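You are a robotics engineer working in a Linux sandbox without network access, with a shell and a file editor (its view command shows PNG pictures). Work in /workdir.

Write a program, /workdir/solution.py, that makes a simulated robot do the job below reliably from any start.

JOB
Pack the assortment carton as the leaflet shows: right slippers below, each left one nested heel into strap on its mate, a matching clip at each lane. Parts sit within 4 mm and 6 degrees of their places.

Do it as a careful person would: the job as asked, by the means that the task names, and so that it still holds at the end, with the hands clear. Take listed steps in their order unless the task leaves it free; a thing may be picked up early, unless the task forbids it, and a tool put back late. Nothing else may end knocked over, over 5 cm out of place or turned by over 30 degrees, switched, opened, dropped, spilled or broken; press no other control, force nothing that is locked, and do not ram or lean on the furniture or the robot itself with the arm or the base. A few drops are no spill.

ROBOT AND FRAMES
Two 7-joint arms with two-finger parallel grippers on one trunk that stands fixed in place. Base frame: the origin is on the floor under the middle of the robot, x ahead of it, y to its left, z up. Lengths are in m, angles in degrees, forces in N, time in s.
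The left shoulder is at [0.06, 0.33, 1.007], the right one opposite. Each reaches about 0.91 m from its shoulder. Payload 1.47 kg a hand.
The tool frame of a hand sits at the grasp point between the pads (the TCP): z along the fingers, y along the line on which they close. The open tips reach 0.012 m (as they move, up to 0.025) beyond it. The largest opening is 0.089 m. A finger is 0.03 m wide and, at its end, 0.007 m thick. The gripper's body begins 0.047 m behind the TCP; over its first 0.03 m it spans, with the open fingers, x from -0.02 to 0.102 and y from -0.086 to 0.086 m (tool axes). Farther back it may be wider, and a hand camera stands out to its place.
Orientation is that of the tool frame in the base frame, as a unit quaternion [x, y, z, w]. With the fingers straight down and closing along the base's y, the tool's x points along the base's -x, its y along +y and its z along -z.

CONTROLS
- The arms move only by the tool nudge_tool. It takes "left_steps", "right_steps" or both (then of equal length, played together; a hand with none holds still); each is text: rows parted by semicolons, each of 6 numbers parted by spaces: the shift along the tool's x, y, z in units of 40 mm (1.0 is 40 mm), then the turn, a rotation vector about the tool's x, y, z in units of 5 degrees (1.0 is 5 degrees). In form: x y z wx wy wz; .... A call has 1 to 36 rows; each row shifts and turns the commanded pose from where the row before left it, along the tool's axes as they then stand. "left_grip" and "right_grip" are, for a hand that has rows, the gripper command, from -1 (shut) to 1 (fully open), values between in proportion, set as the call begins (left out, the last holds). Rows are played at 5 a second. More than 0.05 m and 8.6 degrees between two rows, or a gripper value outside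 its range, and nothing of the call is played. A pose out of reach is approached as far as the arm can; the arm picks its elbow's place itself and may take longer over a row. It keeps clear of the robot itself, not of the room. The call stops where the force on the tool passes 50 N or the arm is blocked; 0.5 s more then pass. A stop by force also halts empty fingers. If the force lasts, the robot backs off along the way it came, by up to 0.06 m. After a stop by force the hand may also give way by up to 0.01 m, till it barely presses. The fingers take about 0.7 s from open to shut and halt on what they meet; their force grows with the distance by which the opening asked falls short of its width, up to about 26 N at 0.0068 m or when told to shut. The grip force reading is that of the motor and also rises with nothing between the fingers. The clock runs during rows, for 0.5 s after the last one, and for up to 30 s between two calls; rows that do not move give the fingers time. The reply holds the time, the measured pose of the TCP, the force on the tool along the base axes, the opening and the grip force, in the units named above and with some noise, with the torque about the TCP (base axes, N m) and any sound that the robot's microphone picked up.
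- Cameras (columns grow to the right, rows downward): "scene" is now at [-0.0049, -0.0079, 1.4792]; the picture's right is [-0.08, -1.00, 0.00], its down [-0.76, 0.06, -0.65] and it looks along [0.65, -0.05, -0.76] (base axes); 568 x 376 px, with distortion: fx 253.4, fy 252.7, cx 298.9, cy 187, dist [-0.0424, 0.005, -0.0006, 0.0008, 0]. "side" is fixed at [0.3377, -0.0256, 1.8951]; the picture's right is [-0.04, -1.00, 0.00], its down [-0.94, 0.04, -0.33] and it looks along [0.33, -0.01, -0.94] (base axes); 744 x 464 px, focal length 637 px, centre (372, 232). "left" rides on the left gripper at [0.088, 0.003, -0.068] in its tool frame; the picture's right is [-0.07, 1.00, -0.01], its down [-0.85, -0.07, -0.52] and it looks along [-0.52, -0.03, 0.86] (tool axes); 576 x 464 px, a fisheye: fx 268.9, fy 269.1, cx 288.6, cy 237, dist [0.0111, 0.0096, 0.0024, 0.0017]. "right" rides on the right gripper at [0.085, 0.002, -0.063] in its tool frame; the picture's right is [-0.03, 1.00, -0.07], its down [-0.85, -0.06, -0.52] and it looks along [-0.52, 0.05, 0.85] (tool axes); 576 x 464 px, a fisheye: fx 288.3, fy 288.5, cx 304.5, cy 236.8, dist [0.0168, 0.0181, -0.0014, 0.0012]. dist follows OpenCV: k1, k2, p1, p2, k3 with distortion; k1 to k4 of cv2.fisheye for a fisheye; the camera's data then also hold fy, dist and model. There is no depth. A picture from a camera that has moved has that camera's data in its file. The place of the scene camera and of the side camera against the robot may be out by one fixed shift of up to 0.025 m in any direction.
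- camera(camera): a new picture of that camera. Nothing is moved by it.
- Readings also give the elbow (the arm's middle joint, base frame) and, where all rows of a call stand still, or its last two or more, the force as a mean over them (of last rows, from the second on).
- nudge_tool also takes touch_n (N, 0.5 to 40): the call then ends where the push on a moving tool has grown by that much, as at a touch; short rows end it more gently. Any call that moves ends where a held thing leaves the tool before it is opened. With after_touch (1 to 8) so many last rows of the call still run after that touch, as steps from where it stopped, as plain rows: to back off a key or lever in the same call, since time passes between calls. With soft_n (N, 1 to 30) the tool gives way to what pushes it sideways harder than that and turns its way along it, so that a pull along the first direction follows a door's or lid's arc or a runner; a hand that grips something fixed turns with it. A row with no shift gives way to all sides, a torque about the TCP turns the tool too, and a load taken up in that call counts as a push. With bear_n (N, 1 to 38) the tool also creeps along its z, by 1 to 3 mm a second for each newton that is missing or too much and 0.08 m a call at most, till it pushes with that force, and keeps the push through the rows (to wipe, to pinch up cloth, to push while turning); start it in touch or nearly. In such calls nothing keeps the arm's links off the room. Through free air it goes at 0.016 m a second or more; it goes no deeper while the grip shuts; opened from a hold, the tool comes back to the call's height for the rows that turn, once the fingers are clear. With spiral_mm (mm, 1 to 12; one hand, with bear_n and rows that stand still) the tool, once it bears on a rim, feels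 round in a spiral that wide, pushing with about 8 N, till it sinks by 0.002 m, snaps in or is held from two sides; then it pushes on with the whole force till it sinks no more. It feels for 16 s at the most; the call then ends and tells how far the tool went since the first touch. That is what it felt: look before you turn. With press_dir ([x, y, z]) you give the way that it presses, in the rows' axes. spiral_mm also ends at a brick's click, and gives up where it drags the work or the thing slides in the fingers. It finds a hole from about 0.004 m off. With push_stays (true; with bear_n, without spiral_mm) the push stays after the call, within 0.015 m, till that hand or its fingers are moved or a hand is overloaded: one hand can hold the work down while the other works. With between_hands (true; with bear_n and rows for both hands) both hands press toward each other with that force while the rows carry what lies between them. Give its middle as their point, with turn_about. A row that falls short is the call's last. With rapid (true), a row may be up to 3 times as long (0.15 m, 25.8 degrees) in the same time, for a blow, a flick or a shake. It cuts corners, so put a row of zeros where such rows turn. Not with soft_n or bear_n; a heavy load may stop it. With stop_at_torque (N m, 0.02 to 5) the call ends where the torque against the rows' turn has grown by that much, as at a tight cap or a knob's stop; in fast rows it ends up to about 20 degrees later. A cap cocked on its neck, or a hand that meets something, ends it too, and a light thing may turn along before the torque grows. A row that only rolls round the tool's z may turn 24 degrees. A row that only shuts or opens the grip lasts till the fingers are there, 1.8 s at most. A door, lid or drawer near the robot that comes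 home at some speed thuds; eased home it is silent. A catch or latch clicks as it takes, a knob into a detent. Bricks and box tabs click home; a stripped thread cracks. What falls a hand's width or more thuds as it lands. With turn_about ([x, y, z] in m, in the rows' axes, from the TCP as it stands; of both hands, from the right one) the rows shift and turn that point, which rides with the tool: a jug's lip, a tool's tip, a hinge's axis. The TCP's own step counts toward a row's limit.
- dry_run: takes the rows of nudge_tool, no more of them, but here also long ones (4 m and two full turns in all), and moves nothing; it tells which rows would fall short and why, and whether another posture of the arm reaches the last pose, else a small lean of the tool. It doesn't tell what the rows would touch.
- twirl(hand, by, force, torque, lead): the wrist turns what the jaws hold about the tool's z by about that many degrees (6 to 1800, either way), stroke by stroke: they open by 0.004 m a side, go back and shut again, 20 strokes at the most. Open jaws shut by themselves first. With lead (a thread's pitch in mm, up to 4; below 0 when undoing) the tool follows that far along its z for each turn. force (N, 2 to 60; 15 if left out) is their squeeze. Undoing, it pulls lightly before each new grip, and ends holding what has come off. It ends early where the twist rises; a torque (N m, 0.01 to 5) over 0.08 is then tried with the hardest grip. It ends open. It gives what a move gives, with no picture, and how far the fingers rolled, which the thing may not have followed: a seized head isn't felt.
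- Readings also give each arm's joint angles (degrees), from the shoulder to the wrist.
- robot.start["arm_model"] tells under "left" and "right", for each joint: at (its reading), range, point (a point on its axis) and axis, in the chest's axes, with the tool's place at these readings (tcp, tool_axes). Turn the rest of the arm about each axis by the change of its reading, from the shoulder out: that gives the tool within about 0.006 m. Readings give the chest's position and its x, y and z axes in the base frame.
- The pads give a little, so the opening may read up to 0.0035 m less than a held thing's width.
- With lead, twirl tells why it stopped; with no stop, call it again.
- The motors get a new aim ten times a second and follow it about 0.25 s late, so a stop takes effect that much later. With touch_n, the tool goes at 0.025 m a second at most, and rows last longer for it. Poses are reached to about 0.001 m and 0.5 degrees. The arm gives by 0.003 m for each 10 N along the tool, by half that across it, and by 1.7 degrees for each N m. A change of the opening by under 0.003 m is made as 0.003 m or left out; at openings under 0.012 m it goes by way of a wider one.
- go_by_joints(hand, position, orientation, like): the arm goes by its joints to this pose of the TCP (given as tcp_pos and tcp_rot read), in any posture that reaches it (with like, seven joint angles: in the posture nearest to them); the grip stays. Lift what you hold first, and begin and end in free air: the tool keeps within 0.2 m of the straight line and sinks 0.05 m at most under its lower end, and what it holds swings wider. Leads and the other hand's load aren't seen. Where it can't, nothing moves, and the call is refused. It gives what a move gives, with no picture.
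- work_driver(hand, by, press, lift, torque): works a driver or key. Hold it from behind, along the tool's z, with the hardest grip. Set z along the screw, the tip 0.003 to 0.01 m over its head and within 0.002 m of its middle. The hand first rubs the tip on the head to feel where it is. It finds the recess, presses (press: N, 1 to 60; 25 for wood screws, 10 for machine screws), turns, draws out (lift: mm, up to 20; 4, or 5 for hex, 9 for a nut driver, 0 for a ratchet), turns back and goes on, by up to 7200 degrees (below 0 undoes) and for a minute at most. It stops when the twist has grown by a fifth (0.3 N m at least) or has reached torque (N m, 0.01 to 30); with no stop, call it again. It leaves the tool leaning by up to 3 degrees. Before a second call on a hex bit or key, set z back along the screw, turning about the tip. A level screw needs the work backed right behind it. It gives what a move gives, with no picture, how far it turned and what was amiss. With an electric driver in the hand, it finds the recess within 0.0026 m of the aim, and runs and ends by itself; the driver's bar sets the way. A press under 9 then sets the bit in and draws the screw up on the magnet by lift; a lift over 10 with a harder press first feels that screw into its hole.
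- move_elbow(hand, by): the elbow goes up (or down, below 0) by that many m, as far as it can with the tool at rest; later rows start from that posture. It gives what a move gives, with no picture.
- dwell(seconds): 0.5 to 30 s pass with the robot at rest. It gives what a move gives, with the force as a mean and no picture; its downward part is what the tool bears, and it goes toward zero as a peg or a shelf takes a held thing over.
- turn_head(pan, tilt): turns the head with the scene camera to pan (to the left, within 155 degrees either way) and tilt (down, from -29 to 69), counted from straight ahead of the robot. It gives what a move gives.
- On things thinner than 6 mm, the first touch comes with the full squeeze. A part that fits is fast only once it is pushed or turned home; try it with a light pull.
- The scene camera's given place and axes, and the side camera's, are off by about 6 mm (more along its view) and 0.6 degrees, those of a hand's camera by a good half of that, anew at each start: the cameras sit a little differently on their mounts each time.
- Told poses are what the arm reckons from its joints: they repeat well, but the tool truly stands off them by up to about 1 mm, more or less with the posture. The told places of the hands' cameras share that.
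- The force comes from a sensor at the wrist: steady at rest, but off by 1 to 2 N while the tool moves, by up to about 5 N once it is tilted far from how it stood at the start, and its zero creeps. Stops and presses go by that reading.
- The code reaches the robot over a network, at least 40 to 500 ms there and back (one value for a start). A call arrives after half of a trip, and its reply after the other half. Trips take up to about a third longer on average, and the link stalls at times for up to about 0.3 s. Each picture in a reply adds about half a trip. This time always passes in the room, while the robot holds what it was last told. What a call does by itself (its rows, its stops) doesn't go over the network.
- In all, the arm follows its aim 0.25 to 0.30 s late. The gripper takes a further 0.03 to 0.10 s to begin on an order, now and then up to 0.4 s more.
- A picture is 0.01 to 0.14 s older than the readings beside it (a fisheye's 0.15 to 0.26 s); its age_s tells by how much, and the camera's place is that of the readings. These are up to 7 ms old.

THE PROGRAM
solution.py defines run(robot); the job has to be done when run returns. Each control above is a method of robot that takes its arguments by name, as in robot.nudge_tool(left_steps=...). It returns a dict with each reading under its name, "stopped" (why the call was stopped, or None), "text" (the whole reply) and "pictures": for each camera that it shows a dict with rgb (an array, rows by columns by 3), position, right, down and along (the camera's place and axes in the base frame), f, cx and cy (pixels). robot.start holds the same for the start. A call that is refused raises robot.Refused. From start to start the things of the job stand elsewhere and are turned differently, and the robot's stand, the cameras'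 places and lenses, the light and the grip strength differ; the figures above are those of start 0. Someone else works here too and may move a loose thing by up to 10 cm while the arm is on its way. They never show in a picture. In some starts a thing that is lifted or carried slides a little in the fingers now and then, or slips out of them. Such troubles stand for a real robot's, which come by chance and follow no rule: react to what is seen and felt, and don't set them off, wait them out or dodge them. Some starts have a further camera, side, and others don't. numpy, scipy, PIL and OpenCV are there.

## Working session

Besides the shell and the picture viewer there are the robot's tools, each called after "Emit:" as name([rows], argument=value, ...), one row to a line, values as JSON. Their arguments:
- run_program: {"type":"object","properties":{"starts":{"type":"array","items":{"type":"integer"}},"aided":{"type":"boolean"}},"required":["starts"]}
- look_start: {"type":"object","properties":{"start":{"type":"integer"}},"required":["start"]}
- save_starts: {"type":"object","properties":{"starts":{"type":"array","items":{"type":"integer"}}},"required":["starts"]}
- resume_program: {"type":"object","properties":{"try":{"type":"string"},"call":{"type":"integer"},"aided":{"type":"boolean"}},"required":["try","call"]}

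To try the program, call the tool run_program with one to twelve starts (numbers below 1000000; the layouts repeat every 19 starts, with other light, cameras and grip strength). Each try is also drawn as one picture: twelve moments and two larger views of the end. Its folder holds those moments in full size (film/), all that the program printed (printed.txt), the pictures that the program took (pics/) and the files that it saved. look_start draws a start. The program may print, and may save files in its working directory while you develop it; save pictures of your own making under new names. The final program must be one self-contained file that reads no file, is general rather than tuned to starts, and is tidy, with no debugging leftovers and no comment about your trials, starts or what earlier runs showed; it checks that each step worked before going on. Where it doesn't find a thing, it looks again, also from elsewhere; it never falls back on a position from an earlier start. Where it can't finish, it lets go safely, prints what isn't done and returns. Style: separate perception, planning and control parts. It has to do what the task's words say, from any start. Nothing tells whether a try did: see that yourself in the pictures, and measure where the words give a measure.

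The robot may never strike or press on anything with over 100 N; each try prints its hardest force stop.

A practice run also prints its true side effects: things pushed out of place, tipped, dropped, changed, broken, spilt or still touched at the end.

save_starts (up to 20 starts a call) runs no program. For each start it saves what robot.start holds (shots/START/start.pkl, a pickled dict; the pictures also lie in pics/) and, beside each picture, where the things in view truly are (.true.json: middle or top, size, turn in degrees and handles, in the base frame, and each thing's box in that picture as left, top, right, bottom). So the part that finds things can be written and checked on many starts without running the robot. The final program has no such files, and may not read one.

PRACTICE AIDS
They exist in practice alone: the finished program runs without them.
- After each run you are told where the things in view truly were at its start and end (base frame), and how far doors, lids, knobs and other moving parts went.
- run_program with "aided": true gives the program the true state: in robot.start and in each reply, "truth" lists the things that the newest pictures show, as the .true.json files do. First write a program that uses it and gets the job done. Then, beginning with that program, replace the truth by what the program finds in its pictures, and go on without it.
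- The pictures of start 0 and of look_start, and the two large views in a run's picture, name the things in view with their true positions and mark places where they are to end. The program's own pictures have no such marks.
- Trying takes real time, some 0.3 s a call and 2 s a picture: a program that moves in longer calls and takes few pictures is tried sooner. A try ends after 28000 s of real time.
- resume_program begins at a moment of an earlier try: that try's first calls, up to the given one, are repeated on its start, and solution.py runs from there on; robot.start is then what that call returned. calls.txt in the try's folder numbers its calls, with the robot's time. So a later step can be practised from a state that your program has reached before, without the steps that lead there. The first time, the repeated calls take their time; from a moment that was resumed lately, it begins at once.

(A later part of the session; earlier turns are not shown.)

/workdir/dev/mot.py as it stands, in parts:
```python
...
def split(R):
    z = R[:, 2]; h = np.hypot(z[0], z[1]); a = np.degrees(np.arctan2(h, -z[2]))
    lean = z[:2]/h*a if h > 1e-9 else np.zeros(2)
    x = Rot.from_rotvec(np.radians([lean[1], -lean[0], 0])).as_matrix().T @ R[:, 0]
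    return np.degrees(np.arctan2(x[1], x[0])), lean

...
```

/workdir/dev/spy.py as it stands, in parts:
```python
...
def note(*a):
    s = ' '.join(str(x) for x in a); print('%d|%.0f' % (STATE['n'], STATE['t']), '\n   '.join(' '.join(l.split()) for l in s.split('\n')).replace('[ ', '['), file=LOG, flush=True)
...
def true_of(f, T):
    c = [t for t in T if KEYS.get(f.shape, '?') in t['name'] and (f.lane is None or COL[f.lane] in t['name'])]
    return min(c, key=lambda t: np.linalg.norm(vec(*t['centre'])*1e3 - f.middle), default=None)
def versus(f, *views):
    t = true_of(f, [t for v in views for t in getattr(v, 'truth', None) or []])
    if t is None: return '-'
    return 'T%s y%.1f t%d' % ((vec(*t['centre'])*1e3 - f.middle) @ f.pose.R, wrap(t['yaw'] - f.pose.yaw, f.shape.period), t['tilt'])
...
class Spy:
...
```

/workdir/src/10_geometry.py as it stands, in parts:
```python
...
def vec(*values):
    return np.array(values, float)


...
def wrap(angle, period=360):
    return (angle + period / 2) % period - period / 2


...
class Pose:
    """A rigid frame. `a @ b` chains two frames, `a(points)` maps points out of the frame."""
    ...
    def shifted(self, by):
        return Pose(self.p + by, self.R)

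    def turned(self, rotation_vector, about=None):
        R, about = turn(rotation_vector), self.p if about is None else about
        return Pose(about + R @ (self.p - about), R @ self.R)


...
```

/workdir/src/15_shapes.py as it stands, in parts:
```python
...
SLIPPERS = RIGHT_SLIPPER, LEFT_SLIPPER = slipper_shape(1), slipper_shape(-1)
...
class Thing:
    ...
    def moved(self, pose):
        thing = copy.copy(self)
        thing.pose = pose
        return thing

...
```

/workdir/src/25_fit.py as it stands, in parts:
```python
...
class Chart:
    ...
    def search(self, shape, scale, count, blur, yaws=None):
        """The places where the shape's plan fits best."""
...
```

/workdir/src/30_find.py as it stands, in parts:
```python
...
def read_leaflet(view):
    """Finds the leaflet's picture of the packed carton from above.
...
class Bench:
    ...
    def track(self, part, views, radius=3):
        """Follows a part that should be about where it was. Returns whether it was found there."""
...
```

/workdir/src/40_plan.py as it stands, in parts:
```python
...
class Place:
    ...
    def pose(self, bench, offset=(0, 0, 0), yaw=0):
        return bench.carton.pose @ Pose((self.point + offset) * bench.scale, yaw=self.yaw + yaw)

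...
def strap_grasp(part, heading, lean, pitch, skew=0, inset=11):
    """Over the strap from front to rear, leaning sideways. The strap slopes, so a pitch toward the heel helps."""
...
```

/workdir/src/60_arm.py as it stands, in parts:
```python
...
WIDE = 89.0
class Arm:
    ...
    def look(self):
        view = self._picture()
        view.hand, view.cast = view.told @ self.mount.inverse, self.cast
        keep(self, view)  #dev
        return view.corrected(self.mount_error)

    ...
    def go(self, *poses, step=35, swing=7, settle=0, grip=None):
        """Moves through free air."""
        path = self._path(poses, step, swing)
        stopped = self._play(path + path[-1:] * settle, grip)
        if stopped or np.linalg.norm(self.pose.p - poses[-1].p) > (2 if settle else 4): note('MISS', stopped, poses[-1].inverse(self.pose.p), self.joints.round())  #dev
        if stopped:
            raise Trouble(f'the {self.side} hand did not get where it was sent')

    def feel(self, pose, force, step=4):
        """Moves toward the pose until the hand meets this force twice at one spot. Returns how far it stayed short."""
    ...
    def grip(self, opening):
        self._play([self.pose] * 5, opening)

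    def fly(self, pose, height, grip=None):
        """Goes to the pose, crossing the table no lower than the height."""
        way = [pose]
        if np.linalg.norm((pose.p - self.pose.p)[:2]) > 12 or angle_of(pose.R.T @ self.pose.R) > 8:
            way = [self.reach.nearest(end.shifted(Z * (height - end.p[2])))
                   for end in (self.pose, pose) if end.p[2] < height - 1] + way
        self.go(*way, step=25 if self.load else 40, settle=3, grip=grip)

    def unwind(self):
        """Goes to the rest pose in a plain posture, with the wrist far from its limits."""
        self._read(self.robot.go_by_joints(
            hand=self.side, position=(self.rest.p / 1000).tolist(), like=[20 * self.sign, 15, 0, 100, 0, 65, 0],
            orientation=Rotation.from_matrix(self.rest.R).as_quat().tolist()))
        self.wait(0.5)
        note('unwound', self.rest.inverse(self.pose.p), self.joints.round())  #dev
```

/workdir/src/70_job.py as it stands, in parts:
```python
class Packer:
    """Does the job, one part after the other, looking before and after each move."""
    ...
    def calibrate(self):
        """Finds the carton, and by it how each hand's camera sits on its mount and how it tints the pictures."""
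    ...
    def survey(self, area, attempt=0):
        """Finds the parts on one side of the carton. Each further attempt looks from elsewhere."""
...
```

```bash
cd /workdir && sed -i "s/'Error', 'NOTE'/'Error', 'NOTE', 'TEXT', 'MISS', 'recover'/" sm; ./sm
```

```text
## 020_start1
  9  MISS None [-0.3 2. 2. ] [19. 41. 24. 62. -26. 68. -52.]
  22  MISS None [-0.6 -0.8 2.4] [37. 37. -7. 66. -4. 65. 98.]
  34  MISS None [2.7 0.1 2.3] [-7. 13. -16. 98. 4. 70. -4.]
  134 load divider w2.8/23 m0.36 T[0.5 0.2 -19.9] y-0.4 t1 seen T[0.5 0.1 -19.9] y-0.2 t1
  161 right divider TROUBLE the divider did not go into its grooves
  162 right divider MISS None [3.2 -0.4 -11.9] [18. 36. 0. 88. -10. 31. 19.]
  170 right divider TROUBLE the part is not where it should be
  176 right divider recover divider 0.69 [460. -21. 737.] t15 T[188.3 -153.6 53. ] y88.8 t86 divider 0.63 [740
  178 right divider TROUBLE the part is not where it should be
  180 right divider MISS None [-1.5 0.5 1.5] [8. -2. 31. 125. -11. 46. 45.]
  185 right divider recover divider 0.73 [526. 47. 758.] t5 T[100.1 -133.5 3.4] y89.3 t86 divider 0.71 [515. 1
  201 load divider w3.2/23 m0.85 T[181.3 -128.2 -6.5] y89.9 t90 seen T[181.4 -128. -6.7] y90.0 t90
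  222 right divider MISS None [-3.3 -0.5 5.1] [49. 52. -12. 71. -25. 33. 57.]
  227 right divider MISS None [2.1 1.4 -1.2] [14. 15. -40. 98. 10. 71. -8.]
  228 right divider MISS None [-1.8 0.1 1.4] [18. 19. -1. 115. -47. 16. 67.]
  235 right divider TEXT right hand out of reach, approached as far as the arm can: row 1 (row 1: the arm can'
  236 right divider MISS None [-9.7 -0.7 9.1] [21. 26. -4. 112. -53. 15. 71.]
  248 right divider TEXT right hand out of reach, approached as far as the arm can: row 1 (row 1: the arm can'
  249 right divider MISS None [-4.9 -1.3 6.7] [17. 27. 2. 109. -39. 21. 57.]
  261 right divider TEXT right hand out of reach, approached as far as the arm can: row 1 (row 1: the arm can'
  262 right divider MISS None [-3.9 1.1 6.5] [22. 26. -5. 112. -51. 15. 70.]
  269 right divider TROUBLE the part is not where it should be
  270 right divider MISS None [0.3 0.6 -2.2] [14. 15. -39. 98. 10. 71. -8.]
  276 right divider recover divider 0.69 [588. -261. 759.] t7 T[-2.9 -262. 25.2] y-1.0 t88 divider 0.69 [588. 
  280 middle divider MISS None [1.4 -1. 1.6] [37. 33. -22. 100. 13. 15. 4.]
  284 middle divider TROUBLE the fingers met something on their way down
  305 left divider TROUBLE the part is not where it should be
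  311 left divider recover
  318 left divider TROUBLE the fingers met something on their way down
  333 clip1 TROUBLE no hand can take the part
  336 clip2 TROUBLE the part is not where it should be
  342 clip2 recover
  397 clip2 MISS None [-1.8 0.7 0.8] [9. 20. -12. 108. 12. 22. -11.]
  420 clip2 recover
  454 clip2 MISS None [1.7 -1.1 -0.6] [8. 35. 11. 83. -25. 35. 32.]
  468 clip2 recover
  511 clip2 MISS None [1.2 0.3 1.9] [29. 31. -8. 81. -1. 55. 23.]
  516 clip2 recover
  537 clip3 MISS None [1.7 0.4 2.1] [30. 32. -10. 80. -0. 56. 23.]
  542 clip3 recover
  576 clip3 MISS None [-1.3 0.2 1.7] [17. 35. -1. 83. -14. 34. 26.]
  590 clip3 recover
  607 clip3 TROUBLE no hand can take the part
  613 clip4 TROUBLE the fingers met something on their way down
  634 clip4 VERDICT FAIL 136.78 real 1149s
   BAD piece [-48.3 -142.3 -3.5] d150.4 a121.8; piece [206.6 -142.3 -3.5] d251.0 a124.4; divider [191.4 -132.9 23.1] d234.2 a124.6; divider [52.8 211.7 0.1] d218.2 a6.3 (17)
## 020_start2
  9  MISS None [-0.5 2.4 -0.5] [13. 27. 24. 83. -21. 61. -53.]
  22  MISS None [0.8 0.7 2. ] [41. 44. -3. 52. -8. 73. 106.]
  142 middle divider MISS None [-1.4 0.1 -1.6] [-1. 12. -22. 99. 5. 70. -4.]
  177 right1 MISS None [-1.5 -1.1 1.7] [8. 13. -33. 99. 8. 70. -6.]
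  184 right1 STOP left tool a w44.9 [-0.3 0.3 -0.5] [6. 17. -22. 125. -6. 40. 8.]
  188 load right-pink w44.9/0 m0.23 T[-79.9 -374.1 -87.8] y-10.5 t0 seen T[-67.2 -374. -101.8] y-8.8 t0
  188 right1 TROUBLE the part has slipped out of the fingers
  189 right1 MISS None [1.4 1.4 1.4] [8. -15. -27. 136. -3. 44. -17.]
  194 right1 recover right-pink 0.71 [505. -509. 739.] t0 T[-0.3 -1.6 -0.1] y0.8 t0
  203 right1 MISS None [0. -0.7 2.4] [9. 47. 30. 69. -27. 73. 48.]
  223 load right-pink w43.9/1 m0.66 T[-0.6 -2.3 3.8] y0.2 t11 seen T[0.2 -4. 2.8] y2.6 t11
  224 right1 STOP left tool an w43.7 [0.2 0.2 0.1] [17. 54. 13. 55. -1. 67. -72.]
  227 right1 TROUBLE the part met something on its way down
  233 right1 TROUBLE the part is not where it should be
  240 right1 recover right-pink 0.74 [659. 4. 744.] t1 T[-0.6 -2.1 -0.5] y0.2 t0 right-pink 0.73 [659. 
  265 right2 MISS None [1.7 -0. 2. ] [-31. 50. 22. 58. -12. 75. -5.]
  271 right2 STOP left tool a w48.5 [-0.1 0.2 -0.8] [-33. 56. 22. 66. -15. 63. -4.]
  294 right3 MISS None [1.9 0.4 -1.3] [-30. 28. 6. 91. 7. 65. -27.]
  322 right4 MISS None [2.4 -1.7 0.1] [1. 68. -10. 48. -51. 9. 59.]
  333 right4 TROUBLE the part is not where it should be
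  339 right4 recover right-white 0.85 [897. -396. 739.] t0 T[-0.5 -1. -0. ] y0.6 t0
  383 right4 STOP left tool a w49.9 [-0.1 0.2 -0.4] [-8. 57. 30. 64. -23. 74. 117.]
  385 right4 STOP left tool a w54.5 [0.1 0.4 -0.4] [-9. 57. 30. 64. -22. 74. 117.]
  427 left1 MISS None [0.2 2.2 0.5] [7. 44. 40. 74. -36. 67. -34.]
  433 left1 STOP left tool a w49.7 [-0.1 0.2 0.5] [7. 51. 36. 80. -42. 55. -30.]
  456 left2 MISS None [-2.5 0.7 -0.3] [-4. 12. -18. 99. 4. 69. -4.]
  463 left2 STOP left tool an w44.9 [0.9 0.5 -0.3] [4. 25. -6. 110. 16. 48. -25.]
  467 load left-green w44.9/0 m0.48 T[336.3 92.6 -88.5] y-94.7 t0 seen T[352.9 66.9 -20.6] y-98.5 t0
  477 left2 TROUBLE the part is not where it should be
  484 left2 recover
  517 left2 STOP left tool an w44.9 [0.9 0.6 -0.2] [27. 22. -29. 113. 23. 46. -25.]
  519 left2 MISS None [0.6 -1.8 -0.6] [58. 52. -35. 64. 22. 69. 111.]
  520 load left-green w44.9/0 m0.35 T[344.1 82.1 -87. ] y-93.3 t0 seen T[340.1 91.5 -88.8] y-91.1 t0
  520 left2 TROUBLE the part has slipped out of the fingers
  521 left2 MISS None [-0.9 1. -1.5] [46. -4. -44. 125. -4. 44. 4.]
  526 left2 recover left-green 0.73 [606. 286. 739.] t0 T[0.3 -1.8 -0. ] y-0.1 t0
  565 left3 MISS None [-1.5 0.9 2.4] [-7. 12. -16. 99. 4. 69. -3.]
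  586 left3 MISS None [1.8 1.2 -1.7] [100. -28. -108. 97. -28. 75. 18.]
  624 left4 MISS None [-2.3 -1. 0.7] [29. 19. -58. 99. 17. 72. -12.]
  730 clip4 VERDICT OK 0.44 real 1099s
## 020_start4
  21  MISS None [0.9 0.2 -1.8] [-4. 13. -18. 98. 4. 70. -4.]
  22  MISS None [1.4 1.6 1.4] [35. 32. -8. 72. -4. 63. 94.]
  122 right divider MISS None [-2.1 0. -0.1] [30. 19. -58. 99. 17. 71. -13.]
  213 right2 STOP left tool  w42.4 [-0.2 -0.5 -0.1] [49. 28. -19. 104. -28. 33. 53.]
  215 load right-green w42.4/0 m0.43 T[-1. -4.5 -28.7] y-0.4 t0 seen T[-1.6 -4.3 -24.1] y1.6 t0
  215 right2 TROUBLE the part has slipped out of the fingers
  221 right2 recover
  275 right2 MISS None [0.1 -0.3 2. ] [-12. 12. -10. 98. 2. 70. -2.]
  281 right2 recover
  348 right2 MISS None [2. 1. 0.5] [24. 36. 6. 70. -11. 62. 33.]
  353 right2 recover
  422 right3 MISS None [-1.3 -0.5 1.5] [1. 63. -5. 52. 12. 20. -24.]
  430 right3 STOP left tool a w45.1 [-0.4 -2.8 0.6] [89. 56. -60. 96. 14. 23. 39.]
  432 load right-blue w45.1/6 m0.49 T[-0. -1.9 16.6] y4.6 t25 seen T[2.6 0.6 9. ] y9.0 t25
  436 right3 TROUBLE the part met something on its way down
  437 right3 STOP left tool a w42.1 [-0.1 -2. -1.2] [4. 55. -5. 67. 3. 12. -13.]
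  437 right3 EXTRA {'heard': 'thud'}
  437 right3 TEXT heard: thud [4. 55. -5. 67. 3. 12. -13.]
  444 right3 TROUBLE the part is not where it should be
  450 right3 recover right-blue 0.84 [910. 356. 746.] t0 T[-1.1 -0.5 -0.2] y-0.3 t0
  480 right3 STOP left tool  w42.4 [-0.4 -1.2 -0.8] [14. 58. 22. 45. -16. 84. -61.]
  482 load right-blue w42.4/0 m0.27 T[9.4 17.8 -34.3] y2.6 t65 seen T[8.6 14.6 -34. ] y3.4 t65
  482 right3 TROUBLE the part has slipped out of the fingers
  488 right3 recover
  561 right3 MISS None [1.7 0.6 1.1] [26. 36. 4. 70. -10. 62. 32.]
  566 right3 recover
  620 right4 TEXT right hand out of reach, approached as far as the arm can: row 5 (row 5: the arm is s
  621 right4 TEXT right hand out of reach, approached as far as the arm can: row 3 (row 3: the arm is s
  622 right4 TEXT right hand out of reach, approached as far as the arm can: row 4 (row 4: the arm is s
  623 right4 TEXT right hand out of reach, approached as far as the arm can: row 3 (row 3: the arm is s
  623 right4 TROUBLE the part met something on its way down
  637 load right-white w44.8/5 m0.58 T[-1.7 -0.4 -2.7] y-1.6 t7 seen T[0.2 2.4 -2.3] y0.2 t7
  639 right4 STOP left tool  w43.2 [-0.6 -1.5 -0.8] [17. 64. -2. 42. 5. 85. 104.]
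  641 right4 TROUBLE the part met something on its way down
  648 right4 TROUBLE the part is not where it should be
  654 right4 recover right-white 0.78 [650. -447. 763.] t15 T[-0.9 -1. -0.5] y0.1 t15
  772 left4 TEXT left hand out of reach, approached as far as the arm can: row 9 (row 9: the arm is st
  773 left4 TEXT left hand out of reach, approached as far as the arm can: row 6 (row 6: the arm is st
  774 left4 TEXT left hand out of reach, approached as far as the arm can: row 2 (row 2: the arm is st
  776 left4 TROUBLE the slipper met something on its way in
  777 left4 MISS None [-2.2 1.6 1.2] [-17. 32. 9. 90. 5. 62. -24.]
  795 left4 TEXT left hand out of reach, approached as far as the arm can: row 3 (row 3: the arm is st
  796 left4 TEXT left hand out of reach, approached as far as the arm can: row 2 (row 2: the arm is st
  797 left4 TROUBLE the slipper met something on its way in
  798 left4 MISS None [1.2 1.1 -1.9] [-17. 33. 8. 88. 5. 64. -26.]
  810 left4 MISS None [-0.4 -2.6 1.4] [45. 52. -5. 57. -3. 64. 134.]
  814 left4 TEXT left hand out of reach, approached as far as the arm can: row 3 (row 3: the arm is st
  815 left4 TEXT left hand out of reach, approached as far as the arm can: row 2 (row 2: the arm is st
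  816 left4 TROUBLE the slipper met something on its way in
  818 left4 STOP left tool a w42.1 [0.1 -0.3 1.7] [-16. 38. 8. 90. 5. 57. -28.]
  824 left4 TROUBLE the part is not where it should be
  830 left4 recover left-white 0.78 [650. 372. 746.] t0 T[0.6 -1.2 -0.2] y-0.6 t0
  841 clip1 MISS None [0.7 -1.7 1.5] [22. 42. 27. 76. -19. 67. -40.]
  851 clip2 MISS None [-1.8 0.7 -1.4] [5. 26. -5. 95. 2. 59. -7.]
  868 clip3 MISS None [0.7 -0.6 -2.4] [-2. 60. 4. 38. -1. 77. -30.]
  875 clip3 MISS None [1.6 1.3 -0.5] [7. 22. 22. 105. -5. 51. -59.]
  880 clip3 MISS None [-1.6 -0.8 9.4] [7. 22. 22. 105. -6. 51. -59.]
  897 clip4 MISS None [-0.1 -0.2 5.2] [3. 18. 20. 110. -8. 53. -63.]
  903 clip4 VERDICT FAIL 132.15 real 1720s
   BAD right-green [-74. -523.4 -3.8] d528.6 a102.0; right-blue [-81.7 -4. 22.2] d84.7 a19.9; left-green [104.8 -447.4 -20.6] d460.0 a111.0; left-blue [-105.3 -400. -20.6] d414.1 a84.0 (5)
## 020_start19
  9  MISS None [0.2 -1.9 1.7] [14. 30. 23. 77. -22. 64. -54.]
  34  MISS None [1.9 0.1 2.3] [-6. 13. -17. 98. 4. 70. -4.]
  67 far end piece STOP left tool  w0.0 [0.1 0. 0.7] [28. 61. -10. 49. 9. 70. 87.]
  69 far end piece TROUBLE the part met something on its way down
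  75 far end piece TROUBLE the part is not where it should be
  81 far end piece recover piece 0.49 [708. -48. 736.] t0 T[0.4 -1.1 4.2] y-0.4 t0 piece 0.52 [540. -59. 718.
  85 far end piece MISS None [1.7 -0.7 3.5] [24. 61. 3. 36. -8. 84. 94.]
  168 right divider MISS None [-1.3 0.1 -1.8] [17. 14. -42. 99. 10. 70. -8.]
  177 right divider MISS None [-11.8 1.4 15. ] [48. 32. -29. 113. 1. 8. 27.]
  185 middle divider MISS None [2. -0.7 0.3] [34. 28. -24. 101. 18. 30. -9.]
  213 middle divider MISS None [-3.5 0.4 6. ] [30. 33. -6. 101. -42. 19. 64.]
  249 right1 TEXT left hand out of reach, approached as far as the arm can: row 2 (row 2: the arm is st
  250 right1 TEXT left hand out of reach, approached as far as the arm can: row 1 (row 1: the arm is st
  251 right1 TEXT left hand out of reach, approached as far as the arm can: row 3 (row 3: the arm is st
  252 right1 TEXT left hand out of reach, approached as far as the arm can: row 4 (row 4: the arm is st
  253 right1 TEXT left hand out of reach, approached as far as the arm can: row 3 (row 3: the arm is st
  254 right1 TEXT left hand out of reach, approached as far as the arm can: row 2 (row 2: the arm is st
  254 right1 TROUBLE the part met something on its way down
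  265 right1 STOP left tool an w43.6 [0.2 -0.4 0.3] [-8. 62. 3. 54. 10. 45. -5.]
  269 load right-pink w43.6/0 m0.26 T[166.3 453.5 -88.4] y2.8 t0 seen T[208.1 437.6 -97.4] y-1.9 t0
  269 right1 TROUBLE the part has slipped out of the fingers
  275 right1 recover right-pink 0.81 [841. 358. 736.] t0 T[-0.5 -0.7 0.2] y0.4 t0 right-pink 0.49 [706.
  299 right1 STOP left tool an w46.4 [-0.1 -0.1 0.1] [23. 42. 8. 78. -6. 60. 35.]
  332 right2 MISS None [-0.3 1.8 -0.9] [48. 36. -24. 88. 0. 54. 30.]
  337 right2 STOP left tool a w49.1 [-0.2 0.5 2.3] [58. 38. -30. 96. -12. 44. 44.]
  353 right2 STOP left tool a w47.6 [-0.6 0.2 0.3] [16. 40. 14. 83. -10. 59. 34.]
  377 right3 MISS None [-2. -0.2 0.1] [-22. 55. 6. 48. 0. 79. -15.]
  413 right4 MISS None [0. 1.9 -0.7] [19. 57. -11. 46. 12. 88. 102.]
  415 right4 TEXT right hand out of reach, approached as far as the arm can: row 3 (row 3: the arm is s
  416 right4 TEXT right hand out of reach, approached as far as the arm can: row 1 (row 1: the arm is s
  458 left1 MISS None [-0.4 0.2 2.3] [40. 41. -5. 70. -4. 61. -50.]
  502 left2 STOP left tool a w43.9 [-0.6 -0.3 2.5] [16. 42. 20. 89. -28. 46. -43.]
  503 left2 STOP left tool a w42.0 [0.2 0. -0.3] [14. 45. 22. 84. -23. 51. -46.]
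  519 left2 STOP left tool a w44.9 [-0.3 0. 0.1] [20. 40. 14. 94. -26. 38. -42.]
  542 right2 TROUBLE no hand can take the part
  547 left2 TROUBLE the fingers met something on their way down
  577 left2 STOP left tool an w53.2 [-0.4 0.3 -0.2] [21. 44. 10. 85. 3. 46. -64.]
  619 left3 MISS None [2.3 -1.2 -0.8] [7. 14. -31. 98. 7. 70. -6.]
  666 left4 MISS None [0.5 -1.1 1.8] [-2. 21. 22. 111. -17. 41. -59.]
  697 left4 STOP left tool a w46.8 [0.5 0.5 0. ] [33. 31. -12. 110. -20. 33. 127.]
  726 right4 TROUBLE no hand can take the part
  731 left4 TROUBLE the fingers met something on their way down
  758 clip1 MISS None [-0.9 -1.9 -1.1] [30. 36. 11. 82. -8. 62. -46.]
  795 clip3 MISS None [2. 1.6 0.6] [4. 23. 26. 105. -13. 54. -52.]
  800 clip3 MISS None [-0.2 -0. 4.4] [2. 23. 28. 106. -14. 54. -52.]
  813 clip3 MISS None [-0.1 -0.7 4.9] [12. 20. 16. 106. -6. 55. -57.]
  836 clip4 VERDICT FAIL 3.52 real 1248s
   BAD right-green [13.8 -2.5 0.4] d14.1 a0.6; right-white [12.8 -1.9 0.4] d13.0 a1.6; left-green [-4.7 1.2 -0.6] d4.9 a13.0; left-white [-0.7 1. 0.4] d1.3 a14.1 (4)
```

```bash
cd /workdir && cat > gr <<'EOF'
#!/usr/bin/env python
"""one line per carry"""
import glob, sys, re
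for d in sorted(glob.glob('/workdir/runs/%s*' % sys.argv[1])):
    print('##', d.split('/')[-1]); cur = None; out = []
    for l in open(d + '/log.txt').read().split('\n'):
        l = ' '.join(l.split()); w = l.split()
        if len(w) < 2 or '|' not in w[0]: continue
        n, t = w[0].split('|')
        if w[1] == '==': step = ''.join(x[:1] if len(x) > 5 else x for x in w[2:] if x not in ('of', 'lane', 'slipper'))
        if w[1] == 'carry': cur = [n, step, w[2][0], w[3][:4], 'l' + w[5], 'g' + w[7]]; out.append(cur); t0 = int(t)
        if cur is None: continue
        if w[1] == 'grip': cur.append(w[2]); t0 = int(t)
        if w[1] == 'STOP' and 'left the' in l: cur.append('LT+%d:%s' % (int(t) - t0, re.search(r' (w[\d.]+) ', l)[1]))
        if w[1] == 'load': cur.append('+%d %s %s' % (int(t) - t0, w[3], l[l.index('assumed') + 8:l.index(' seen')]))
        if w[1] == 'TROUBLE': cur.append('!' + ' '.join(w[3:6]))
    for c in out:
        s = ' '.join(c)
        if len(sys.argv) < 3 or re.search(sys.argv[2], s): print(s)
EOF
chmod +x gr; ./gr 020_start2 'right[1-4]|left[1-4]'; ./gr 020_start4 'right[1-4]|left[1-4]'; ./gr 020_start19 'right[1-4]|left[1-4]|far'
```

```text
## 020_start2
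176 right1 r put_ l0 g0 w46.1/4 LT+1:w44.9 +8 w44.9/0 T[-79.9 -374.1 -87.8] y-10.5 t0 !part has slipped
194 right1 r put_ l0 g2 w46.1/3 +9 w46.1/2 T[-0.8 -0.1 1.5] y0.1 t1
212 right1 l put_ l10 g20 w45.1/4 +8 w43.9/1 T[-0.6 -2.3 3.8] y0.2 t11 LT+9:w43.7 !part met something
231 right1 l put_ l10 g20 !part is not
240 right1 r shif l0 g10 w46.1/4
264 right2 r put_ l0 g2 w45.6/16 LT+1:w48.5 +10 w46.1/3 T[0.9 -0.9 -2.3] y0.5 t0
293 right3 r put_ l0 g0 w46.3/6 +8 w46.1/4 T[0.9 -1.2 0.7] y-0.3 t1
321 right4 r shif l60 g86 w46.3/4
331 right4 r put_ l30 g30 !part is not
339 right4 r put_ l30 g30 w46.1/4 +9 w45.6/2 T[-0.8 -0.6 1.1] y0.6 t1
358 right4 r put_ l0 g0 w46.3/5 +8 w46.1/4 T[-1.3 -1.1 0.9] y0.1 t1
376 right4 r shif l0 g0 w46.1/4 LT+2:w49.9 LT+4:w54.5
402 left1 l nest l5 g5 w46.1/3 +9 w46.1/4 T[0.3 -0.6 1.3] y-0.8 t2
426 left1 r shif l0 g0 w46.1/4 LT+2:w49.7
441 left1 r shif l0 g0 w46.3/3
455 left2 l nest l0 g0 w46.1/4 LT+2:w44.9 +9 w44.9/0 T[336.3 92.6 -88.5] y-94.7 t0 !part is not
509 left2 l nest l5 g8 w46.3/5 LT+3:w44.9 +9 w44.9/0 T[344.1 82.1 -87. ] y-93.3 t0 !part has slipped
529 left2 l nest l0 g2 w46.3/5 +8 w45.6/3 T[-0.1 -0.7 1.1] y0.3 t1
549 left2 r shif l0 g0 w46.3/3
564 left3 l nest l0 g0 w46.3/3 +8 w46.3/3 T[0.4 -0.1 1.3] y0.1 t2
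588 left3 r shif l0 g0 w46.3/3
602 left4 l put_ l25 g25 w46.1/4 +9 w45.6/4 T[1.2 -2. 1.4] y1.4 t1
623 left4 r nest l0 g0 w46.3/2 +7 w46.3/3 T[-0.5 -0.5 1.1] y-0.4 t2
646 left4 r shif l0 g0 w54.0/0
## 020_start4
175 right1 l put_ l0 g2 w44.8/6 +10 w44.8/3 T[-1.1 -0.4 0.1] y0.4 t1
203 right2 r put_ l30 g30 w44.3/5 LT+10:w42.4 +11 w42.4/0 T[-1. -4.5 -28.7] y-0.4 t0 !part has slipped
421 right3 l put_ l45 g45 w44.0/4 LT+10:w45.1 +12 w45.1/6 T[-0. -1.9 16.6] y4.6 t25 !part met something LT+25:w42.1
442 right3 l put_ l45 g48 !part is not
450 right3 l put_ l40 g40 w44.3/4 +9 w44.3/4 T[-1.2 -2. -0. ] y-0.5 t2
471 right3 r put_ l0 g2 w44.8/4 LT+9:w42.4 +10 w42.4/0 T[9.4 17.8 -34.3] y2.6 t65 !part has slipped
607 right4 r put_ l0 g0 w44.8/5 +9 w44.8/5 T[0.3 -0.8 0.2] y0.5 t1 !part met something
627 right4 r put_ l0 g0 w44.8/5 +9 w44.8/5 T[-1.7 -0.4 -2.7] y-1.6 t7 LT+16:w43.2 !part met something
646 right4 r put_ l5 g8 !part is not
657 right4 r put_ l0 g2 w44.8/4 +10 w44.8/4 T[0.4 -0.7 -0.3] y-0.0 t1
675 right4 r shif l0 g0 w44.8/4
709 left1 l nest l0 g0 w44.8/5 +8 w44.3/4 T[1.2 -0.9 -0.1] y-0.8 t1
730 left1 r shif l0 g0 w45.1/5
745 left1 r shif l0 g0 w45.1/6
759 left4 l nest l0 g0 w44.8/6 +10 w44.3/5 T[0.3 -0.3 -0.2] y-0.7 t1 !slipper met something
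782 left4 l nest l0 g0 w44.8/5 +10 w44.8/4 T[0.2 -1.2 -0.2] y-0.6 t2 !slipper met something
801 left4 l nest l0 g0 w44.8/6 +11 w44.3/4 T[-0. -0.9 0.5] y-0.2 t2 !slipper met something LT+33:w42.1
822 left4 l nest l0 g0 !part is not
## 020_start19
55 farendpiece r put_ l0 g0 w14.8/27 +7 w14.8/28 T[-0.8 -0.4 0.7] y0.1 t0 LT+12:w0.0 !part met something
73 farendpiece r put_ l0 g0 !part is not
84 farendpiece r put_ l5 g5 w14.8/28 +4 w14.8/28 T[-1.4 -0.1 0.7] y-0.4 t1
238 right1 l put_ l15 g15 w44.9/3 +9 w45.2/4 T[0.5 -0.4 1. ] y0.7 t1 !part met something
258 right1 l put_ l20 g20 w44.9/5 LT+3:w43.6 +11 w43.6/0 T[166.3 453.5 -88.4] y2.8 t0 !part has slipped
275 right1 l put_ l20 g20 w44.9/3 +8 w45.2/3 T[0.5 -1. 0.1] y1.6 t2
293 right1 l put_ l0 g10 LT+14:w46.4 w44.5/3 +8 w44.5/4 T[0.3 -1.5 0.5] y0.6 t0
322 right2 r put_ l10 g10 w45.2/4 +9 w45.2/3 T[-0.6 0.5 0.8] y0.1 t1 LT+14:w49.1
347 right2 r put_ l0 g10 LT+14:w47.6 w44.9/4 +8 w44.5/3 T[-0.5 -0.9 -0.4] y-0.4 t0
376 right3 r put_ l0 g2 w45.2/5 +9 w44.9/4 T[-0.6 -0.8 1. ] y0.6 t1
404 right4 r put_ l0 g0 w44.9/5 +7 w44.9/5 T[0. -1. 1.5] y0.2 t1
433 left1 l nest l0 g0 w44.9/4 +8 w44.9/4 T[1.4 -0.8 -0.6] y1.3 t5
457 left1 r shif l0 g0 w44.9/6
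474 left2 l nest l0 g0 w45.2/2 +8 w45.6/3 T[-0.1 -0.6 1.1] y-0.6 t2
494 left2 r shif l0 g2 w44.5/17 LT+1:w43.9 LT+2:w42.0
513 left2 r shif l0 g0 LT+15:w44.9 w45.2/4
528 left2 r shif l0 g0 w43.6/0 !hand can take !hand can take !hand can take !hand can take
542 left2 r nest l5 g5 !fingers met something
548 left2 r nest l0 g2 w45.2/3 +5 w45.2/3 T[0.2 -0.2 1.2] y-0.5 t1
569 left2 l shif l10 g20 w44.9/3 LT+1:w53.2
587 left2 l shif l10 g12 w53.6/0
601 left2 r shif l0 g2 w44.9/4
618 left3 l nest l0 g0 w45.2/4 +8 w45.2/4 T[0. -0.7 0.8] y-0.4 t1
639 left3 r shif l0 g0 w44.9/3
657 left4 r nest l0 g0 w45.2/4 +9 w45.2/4 T[0.9 -0.4 1.2] y-0.5 t3
677 left4 r shif l0 g0 w43.9/1
691 left4 r nest l10 g20 LT+16:w46.8 w44.5/4 +5 w44.5/3 T[0.7 -0.9 1.4] y-0.3 t1
712 left4 r shif l0 g0 w43.6/0 !hand can take !hand can take !hand can take !hand can take
726 left4 r nest l5 g5 !fingers met something
732 left4 r nest l10 g10 !fingers met something
738 left4 r nest l5 g5 !fingers met something
744 left4 r nest l5 g5 !fingers met something
```

```bash
cd /workdir && cat > /tmp/g2.py <<'EOF'
def truepose(P,part,view):
    t=true_of(part,view.truth or [])
    if t is None: return None,None
    return t, Pose(vec(*t['centre'])*1e3,yaw=t['yaw'])@Pose((0,1,-23*P.bench.scale))
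def run(robot):
    robot=Spy(robot); P=Packer(robot)
    for a in P.arms: a.unwind()
    P.calibrate(); P.read_leaflet(); P.survey(1)
    b=P.bench; arm=P.arms[1]; s=b.scale
    parts=sorted([p for p in b.parts if p.shape in SLIPPERS],key=lambda p:p.pose.p[0])
    part=parts.pop(0); home=Pose(part.pose.p-X*15,yaw=part.pose.yaw)
    for k in range(6):
      for pitch,hold in ((10,43.5),(19,43.5),(19,0),(13,0)):
        g=strap_grasp(part,0 if abs(wrap(part.pose.yaw))<90 else 180,0,pitch).local
        P.fly(arm,(part.pose@g).shifted(Z*80),WIDE); v=arm.look(); t,pose=truepose(P,part,v)
        if t is None or t['tilt']>5:
            note('R lost',t and t['tilt'])
            if not parts: return
            part=parts.pop(0); home=part.pose; continue
        part.pose=pose; part.pose.p[2]=b.table; b.track(part,[v]); hand=part.pose@g
        arm.go(hand@Pose(-Z*50),grip=64*s,settle=3); arm.feel(hand,4); W=[]
        arm.grip(54*s); arm.grip(hold*s); W.append('%.1f/%.0f'%(arm.opening,arm.squeeze))
        up=(home@g).shifted(Z*40)
        arm.go(hand.shifted(Z*40),step=6)
        for j in range(3):
            arm.go(up.shifted(Y*50),up.turned(Z*25),up.shifted(Z*30),up.turned(-Z*25),up,step=25,swing=7)
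            v=arm.look(); W.append('| %.1f/%.0f '%(arm.opening,arm.squeeze)+versus(part.moved(v.hand@g.inverse),v))
            if arm.squeeze<1 or arm.opening<20: break
        note('R',pitch,hold,*W)
        if arm.squeeze>=1 and arm.opening>5: arm.feel(home@g,4)
        arm.grip(64*s); arm.go(arm.pose@Pose(-Z*50),step=12); part.pose=home
EOF
./build dev /tmp/g2.py
```

```text
1649 solution.py
```

Emit:
run_program(starts=[2,4], aided=true)

```text
start 2: the program ran to its end; ended at 971 s after 437 calls; force stops 0; side effects: none; picture: runs/021_start2/film.png
truly, at the start (base frame, m): slotted end piece middle [0.664, -0.294, 0.763], turned -6.0 degrees; slotted end piece middle [0.669, -0.353, 0.763], turned -6.0 degrees; card divider middle [0.734, 0.141, 0.774], turned 172.0 degrees; card divider middle [0.73, 0.114, 0.774], turned 172.0 degrees; card divider middle [0.711, 0.069, 0.769], turned 175.0 degrees; small pink right-foot slipper middle [0.507, -0.512, 0.763], turned -17.0 degrees; small pink left-foot slipper middle [0.774, 0.267, 0.763], turned -178.0 degrees; pink size clip middle [0.769, -0.398, 0.752], turned 11.0 degrees; small green right-foot slipper middle [0.706, -0.503, 0.763], turned 173.0 degrees; small green left-foot slipper middle [0.585, 0.276, 0.763], turned -14.0 degrees; green size clip middle [0.567, -0.396, 0.752], turned -20.0 degrees; small blue right-foot slipper middle [0.599, -0.505, 0.763], turned -179.0 degrees; small blue left-foot slipper middle [0.684, 0.285, 0.763], turned 171.0 degrees; blue size clip middle [0.619, -0.402, 0.752], turned -174.0 degrees; small white right-foot slipper middle [0.925, -0.391, 0.763], turned -33.0 degrees; small white left-foot slipper middle [0.88, 0.245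, 0.763], turned 13.0 degrees
truly, at the end (base frame, m): slotted end piece middle [0.664, -0.294, 0.763], turned -6.0 degrees; slotted end piece middle [0.669, -0.353, 0.763], turned -6.0 degrees; card divider middle [0.734, 0.141, 0.774], turned 172.0 degrees; card divider middle [0.73, 0.114, 0.774], turned 172.0 degrees; card divider middle [0.711, 0.069, 0.769], turned 175.0 degrees; small pink right-foot slipper middle [0.507, -0.512, 0.763], turned -17.0 degrees; small pink left-foot slipper middle [0.774, 0.267, 0.763], turned -178.0 degrees; pink size clip middle [0.769, -0.398, 0.752], turned 11.0 degrees; small green right-foot slipper middle [0.706, -0.503, 0.763], turned 173.0 degrees; small green left-foot slipper middle [0.569, 0.275, 0.763], turned -15.0 degrees; green size clip middle [0.567, -0.396, 0.752], turned -20.0 degrees; small blue right-foot slipper middle [0.599, -0.505, 0.763], turned -179.0 degrees; small blue left-foot slipper middle [0.684, 0.285, 0.763], turned 171.0 degrees; blue size clip middle [0.619, -0.402, 0.752], turned -174.0 degrees; small white right-foot slipper middle [0.925, -0.391, 0.763], turned -33.0 degrees; small white left-foot slipper middle [0.88, 0.245, 0.763], turned 13.0 degrees

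start 4: the program ran to its end; ended at 1138 s after 438 calls; force stops 0; side effects: none; picture: runs/021_start4/film.png
truly, at the start (base frame, m): slotted end piece middle [0.666, -0.21, 0.768], turned 0.0 degrees; slotted end piece middle [0.658, -0.27, 0.768], turned 0.0 degrees; card divider middle [0.711, 0.243, 0.778], turned -166.0 degrees; card divider middle [0.718, 0.218, 0.778], turned -166.0 degrees; card divider middle [0.724, 0.192, 0.778], turned -166.0 degrees; small pink right-foot slipper middle [0.75, 0.373, 0.768], turned 166.0 degrees; small pink left-foot slipper middle [0.557, 0.359, 0.768], turned 12.0 degrees; pink size clip middle [0.553, -0.309, 0.757], turned 2.0 degrees; small green right-foot slipper middle [0.894, -0.395, 0.768], turned 25.0 degrees; small green left-foot slipper middle [0.766, -0.438, 0.768], turned -21.0 degrees; green size clip middle [0.648, -0.324, 0.757], turned 6.0 degrees; small blue right-foot slipper middle [0.929, 0.38, 0.768], turned 170.0 degrees; small blue left-foot slipper middle [0.556, -0.463, 0.768], turned 6.0 degrees; blue size clip middle [0.79, -0.336, 0.757], turned 29.0 degrees; small white right-foot slipper middle [0.655, -0.441, 0.768], turned 6.0 degrees; small white left-foot slipper middle [0.643, 0.372, 0.768], turned -14.0 degrees
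truly, at the end (base frame, m): slotted end piece middle [0.666, -0.21, 0.768], turned 0.0 degrees; slotted end piece middle [0.658, -0.27, 0.768], turned 0.0 degrees; card divider middle [0.711, 0.243, 0.778], turned -166.0 degrees; card divider middle [0.718, 0.218, 0.778], turned -166.0 degrees; card divider middle [0.724, 0.192, 0.778], turned -166.0 degrees; small pink right-foot slipper middle [0.75, 0.373, 0.768], turned 166.0 degrees; small pink left-foot slipper middle [0.543, 0.357, 0.768], turned 12.0 degrees; pink size clip middle [0.553, -0.309, 0.757], turned 2.0 degrees; small green right-foot slipper middle [0.894, -0.395, 0.768], turned 25.0 degrees; small green left-foot slipper middle [0.766, -0.438, 0.768], turned -21.0 degrees; green size clip middle [0.648, -0.324, 0.757], turned 6.0 degrees; small blue right-foot slipper middle [0.929, 0.38, 0.768], turned 170.0 degrees; small blue left-foot slipper middle [0.556, -0.463, 0.768], turned 6.0 degrees; blue size clip middle [0.79, -0.336, 0.757], turned 29.0 degrees; small white right-foot slipper middle [0.655, -0.441, 0.768], turned 6.0 degrees; small white left-foot slipper middle [0.643, 0.372, 0.768], turned -14.0 degrees
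```

```bash
cd /workdir && for s in 2 4; do ./lg $s 250 | grep ' R ' | sed 's/^[0-9|]* R //; s/T\[ *[-0-9.]* *[-0-9.]* */z/g; s/ *\] y[-0-9.]*//g' | sort -s -k1,2; done
```

```text
10 43.5 46.1/4 | 46.1/4 z-0.6 t1 | 46.1/4 z-0.1 t1 | 46.1/4 z-0.5 t1
10 43.5 46.3/4 | 46.3/4 z1.1 t2 | 46.1/3 z1.3 t2 | 46.1/4 z0.9 t2
10 43.5 46.3/4 | 46.1/4 z0.7 t1 | 46.1/4 z0.7 t2 | 46.1/4 z0.1 t2
10 43.5 46.3/4 | 46.3/4 z-0.5 t1 | 46.3/4 z0. t2 | 46.3/3 z0.1 t1
10 43.5 46.3/3 | 46.3/4 z0.4 t1 | 46.3/3 z-0. t1 | 46.3/3 z0.2 t1
10 43.5 46.1/5 | 46.3/4 z0.5 t2 | 46.3/3 z0.1 t2 | 46.3/3 z0.4 t2
13 0 38.9/21 | 37.2/22 z0.7 t4 | 37.2/23 z0.2 t4 | 36.7/26 z0.5 t4
13 0 39.1/22 | 37.2/22 z-0.2 t4 | 37.2/23 z0.3 t4 | 37.2/23 z0.4 t4
13 0 37.9/25 | 36.7/26 z0.3 t4 | 36.7/26 z0.7 t4 | 36.7/26 z-0.3 t4
13 0 38.4/22 | 36.5/26 z0.7 t4 | 36.5/26 z0.6 t4 | 36.5/26 z0.3 t4
13 0 39.1/21 | 36.7/26 z0.4 t4 | 36.7/26 z0.4 t3 | 36.7/26 z0.3 t4
13 0 38.9/21 | 36.7/25 z0.4 t5 | 36.7/26 z0.8 t4 | 36.7/26 z0.4 t4
19 0 39.6/23 | 37.7/24 z2.5 t5 | 37.7/24 z2. t5 | 37.7/24 z2.8 t5
19 0 39.1/23 | 37.7/24 z0.7 t6 | 37.7/24 z1.1 t5 | 37.7/24 z1.7 t6
19 0 39.1/23 | 37.7/23 z2.7 t5 | 37.7/22 z2.4 t5 | 37.7/23 z2.4 t5
19 0 39.1/23 | 37.2/24 z2. t5 | 37.2/24 z2.7 t5 | 37.2/24 z2.7 t5
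19 0 39.1/23 | 37.7/23 z1.9 t5 | 37.7/23 z2.6 t5 | 37.7/23 z2.6 t5
19 0 39.1/23 | 37.2/24 z2.2 t5 | 37.2/23 z1.9 t6 | 37.2/24 z1.3 t5
19 43.5 46.1/4 | 46.1/4 z1.6 t3 | 46.1/4 z2. t3 | 46.1/5 z2.3 t3
19 43.5 45.6/4 | 46.1/4 z1.7 t3 | 46.1/5 z1.9 t3 | 46.1/4 z1.9 t3
19 43.5 46.3/4 | 46.1/4 z0.6 t3 | 46.1/4 z0.1 t2 | 46.1/4 z0.6 t2
19 43.5 46.1/6 | 46.3/4 z1. t3 | 46.3/4 z0.4 t2 | 46.3/4 z0.4 t2
19 43.5 46.1/3 | 46.3/4 z1.3 t3 | 46.3/4 z1.7 t3 | 46.3/4 z1.7 t3
19 43.5 46.1/5 | 46.1/4 z0.7 t3 | 46.1/4 z1.1 t3 | 46.1/4 z0.9 t3
10 43.5 44.8/6 | 42.4/0 z-40.2 t0
10 43.5 44.8/6 | 44.3/5 z-1.4 t2 | 44.3/6 z-2. t1 | 44.3/5 z-1.3 t1
10 43.5 44.3/5 | 44.3/5 z-0.3 t1 | 44.3/5 z-0.2 t1 | 44.3/5 z-0.5 t1
10 43.5 44.8/4 | 44.8/5 z0.2 t1 | 44.8/5 z-0. t1 | 44.3/5 z0.3 t3
10 43.5 44.3/5 | 44.3/5 z-1.6 t1 | 44.3/5 z-0.7 t2 | 44.3/5 z-1. t2
10 43.5 44.8/6 | 44.3/5 z-0.9 t1 | 45.1/4 z-0.9 t1 | 45.1/4 z-0.9 t1
13 0 40.0/18 | 37.5/21 z0.4 t3 | 37.5/21 z0.1 t3 | 37.5/21 z0. t3
13 0 39.7/20 | 37.5/19 z0.6 t3 | 37.5/20 z0.2 t3 | 37.5/19 z0.1 t3
13 0 39.7/20 | 37.5/20 z-0.3 t3 | 37.3/19 z-0.3 t6 | 37.3/20 z-0.1 t6
13 0 39.7/21 | 37.5/20 z0.5 t3 | 37.5/19 z0.1 t3 | 37.5/19 z0.6 t4
13 0 39.7/18 | 36.7/22 z-1.1 t4 | 36.7/22 z-1.2 t4 | 36.7/23 z-1.2 t4
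13 0 40.0/19 | 37.3/22 z-0.2 t3 | 37.3/22 z0.4 t5 | 37.3/22 z-0.3 t6
19 0 40.0/19 | 37.3/22 z0.6 t7 | 37.3/22 z0.8 t7 | 37.3/22 z1.1 t7
19 0 40.5/19 | 37.5/22 z0.5 t5 | 37.5/22 z0.3 t5 | 37.5/21 z-0.2 t5
19 0 39.2/21 | 37.5/22 z1. t5 | 37.5/21 z0.3 t5 | 37.5/21 z0.8 t7
19 0 40.5/18 | 37.5/22 z1.3 t5 | 37.5/22 z0.7 t4 | 37.5/22 z0.6 t5
19 0 40.8/18 | 38.1/21 z-0.4 t4 | 38.1/21 z-0.4 t5 | 38.1/20 z-0.6 t4
19 0 40.5/18 | 37.5/22 z0.1 t4 | 37.5/22 z0.7 t4 | 37.5/22 z0.3 t5
19 43.5 45.1/6 | 44.8/6 z0.4 t2 | 44.8/6 z0.3 t2 | 44.8/5 z0.1 t2
19 43.5 45.1/7 | 44.8/5 z0.7 t3 | 44.8/5 z0.2 t2 | 44.8/5 z0.2 t3
19 43.5 44.8/7 | 44.8/6 z-3.7 t11 | 44.8/5 z-4.2 t11 | 44.8/5 z-3.9 t11
19 43.5 44.3/6 | 44.8/6 z0.4 t2 | 44.8/5 z0.9 t2 | 44.8/6 z0.8 t2
19 43.5 45.1/6 | 44.3/6 z-1.9 t4 | 44.3/6 z-2. t4 | 44.3/6 z-1.4 t4
19 43.5 45.1/6 | 44.8/6 z0.1 t2 | 44.8/6 z0.2 t2 | 44.8/5 z0.4 t2
```

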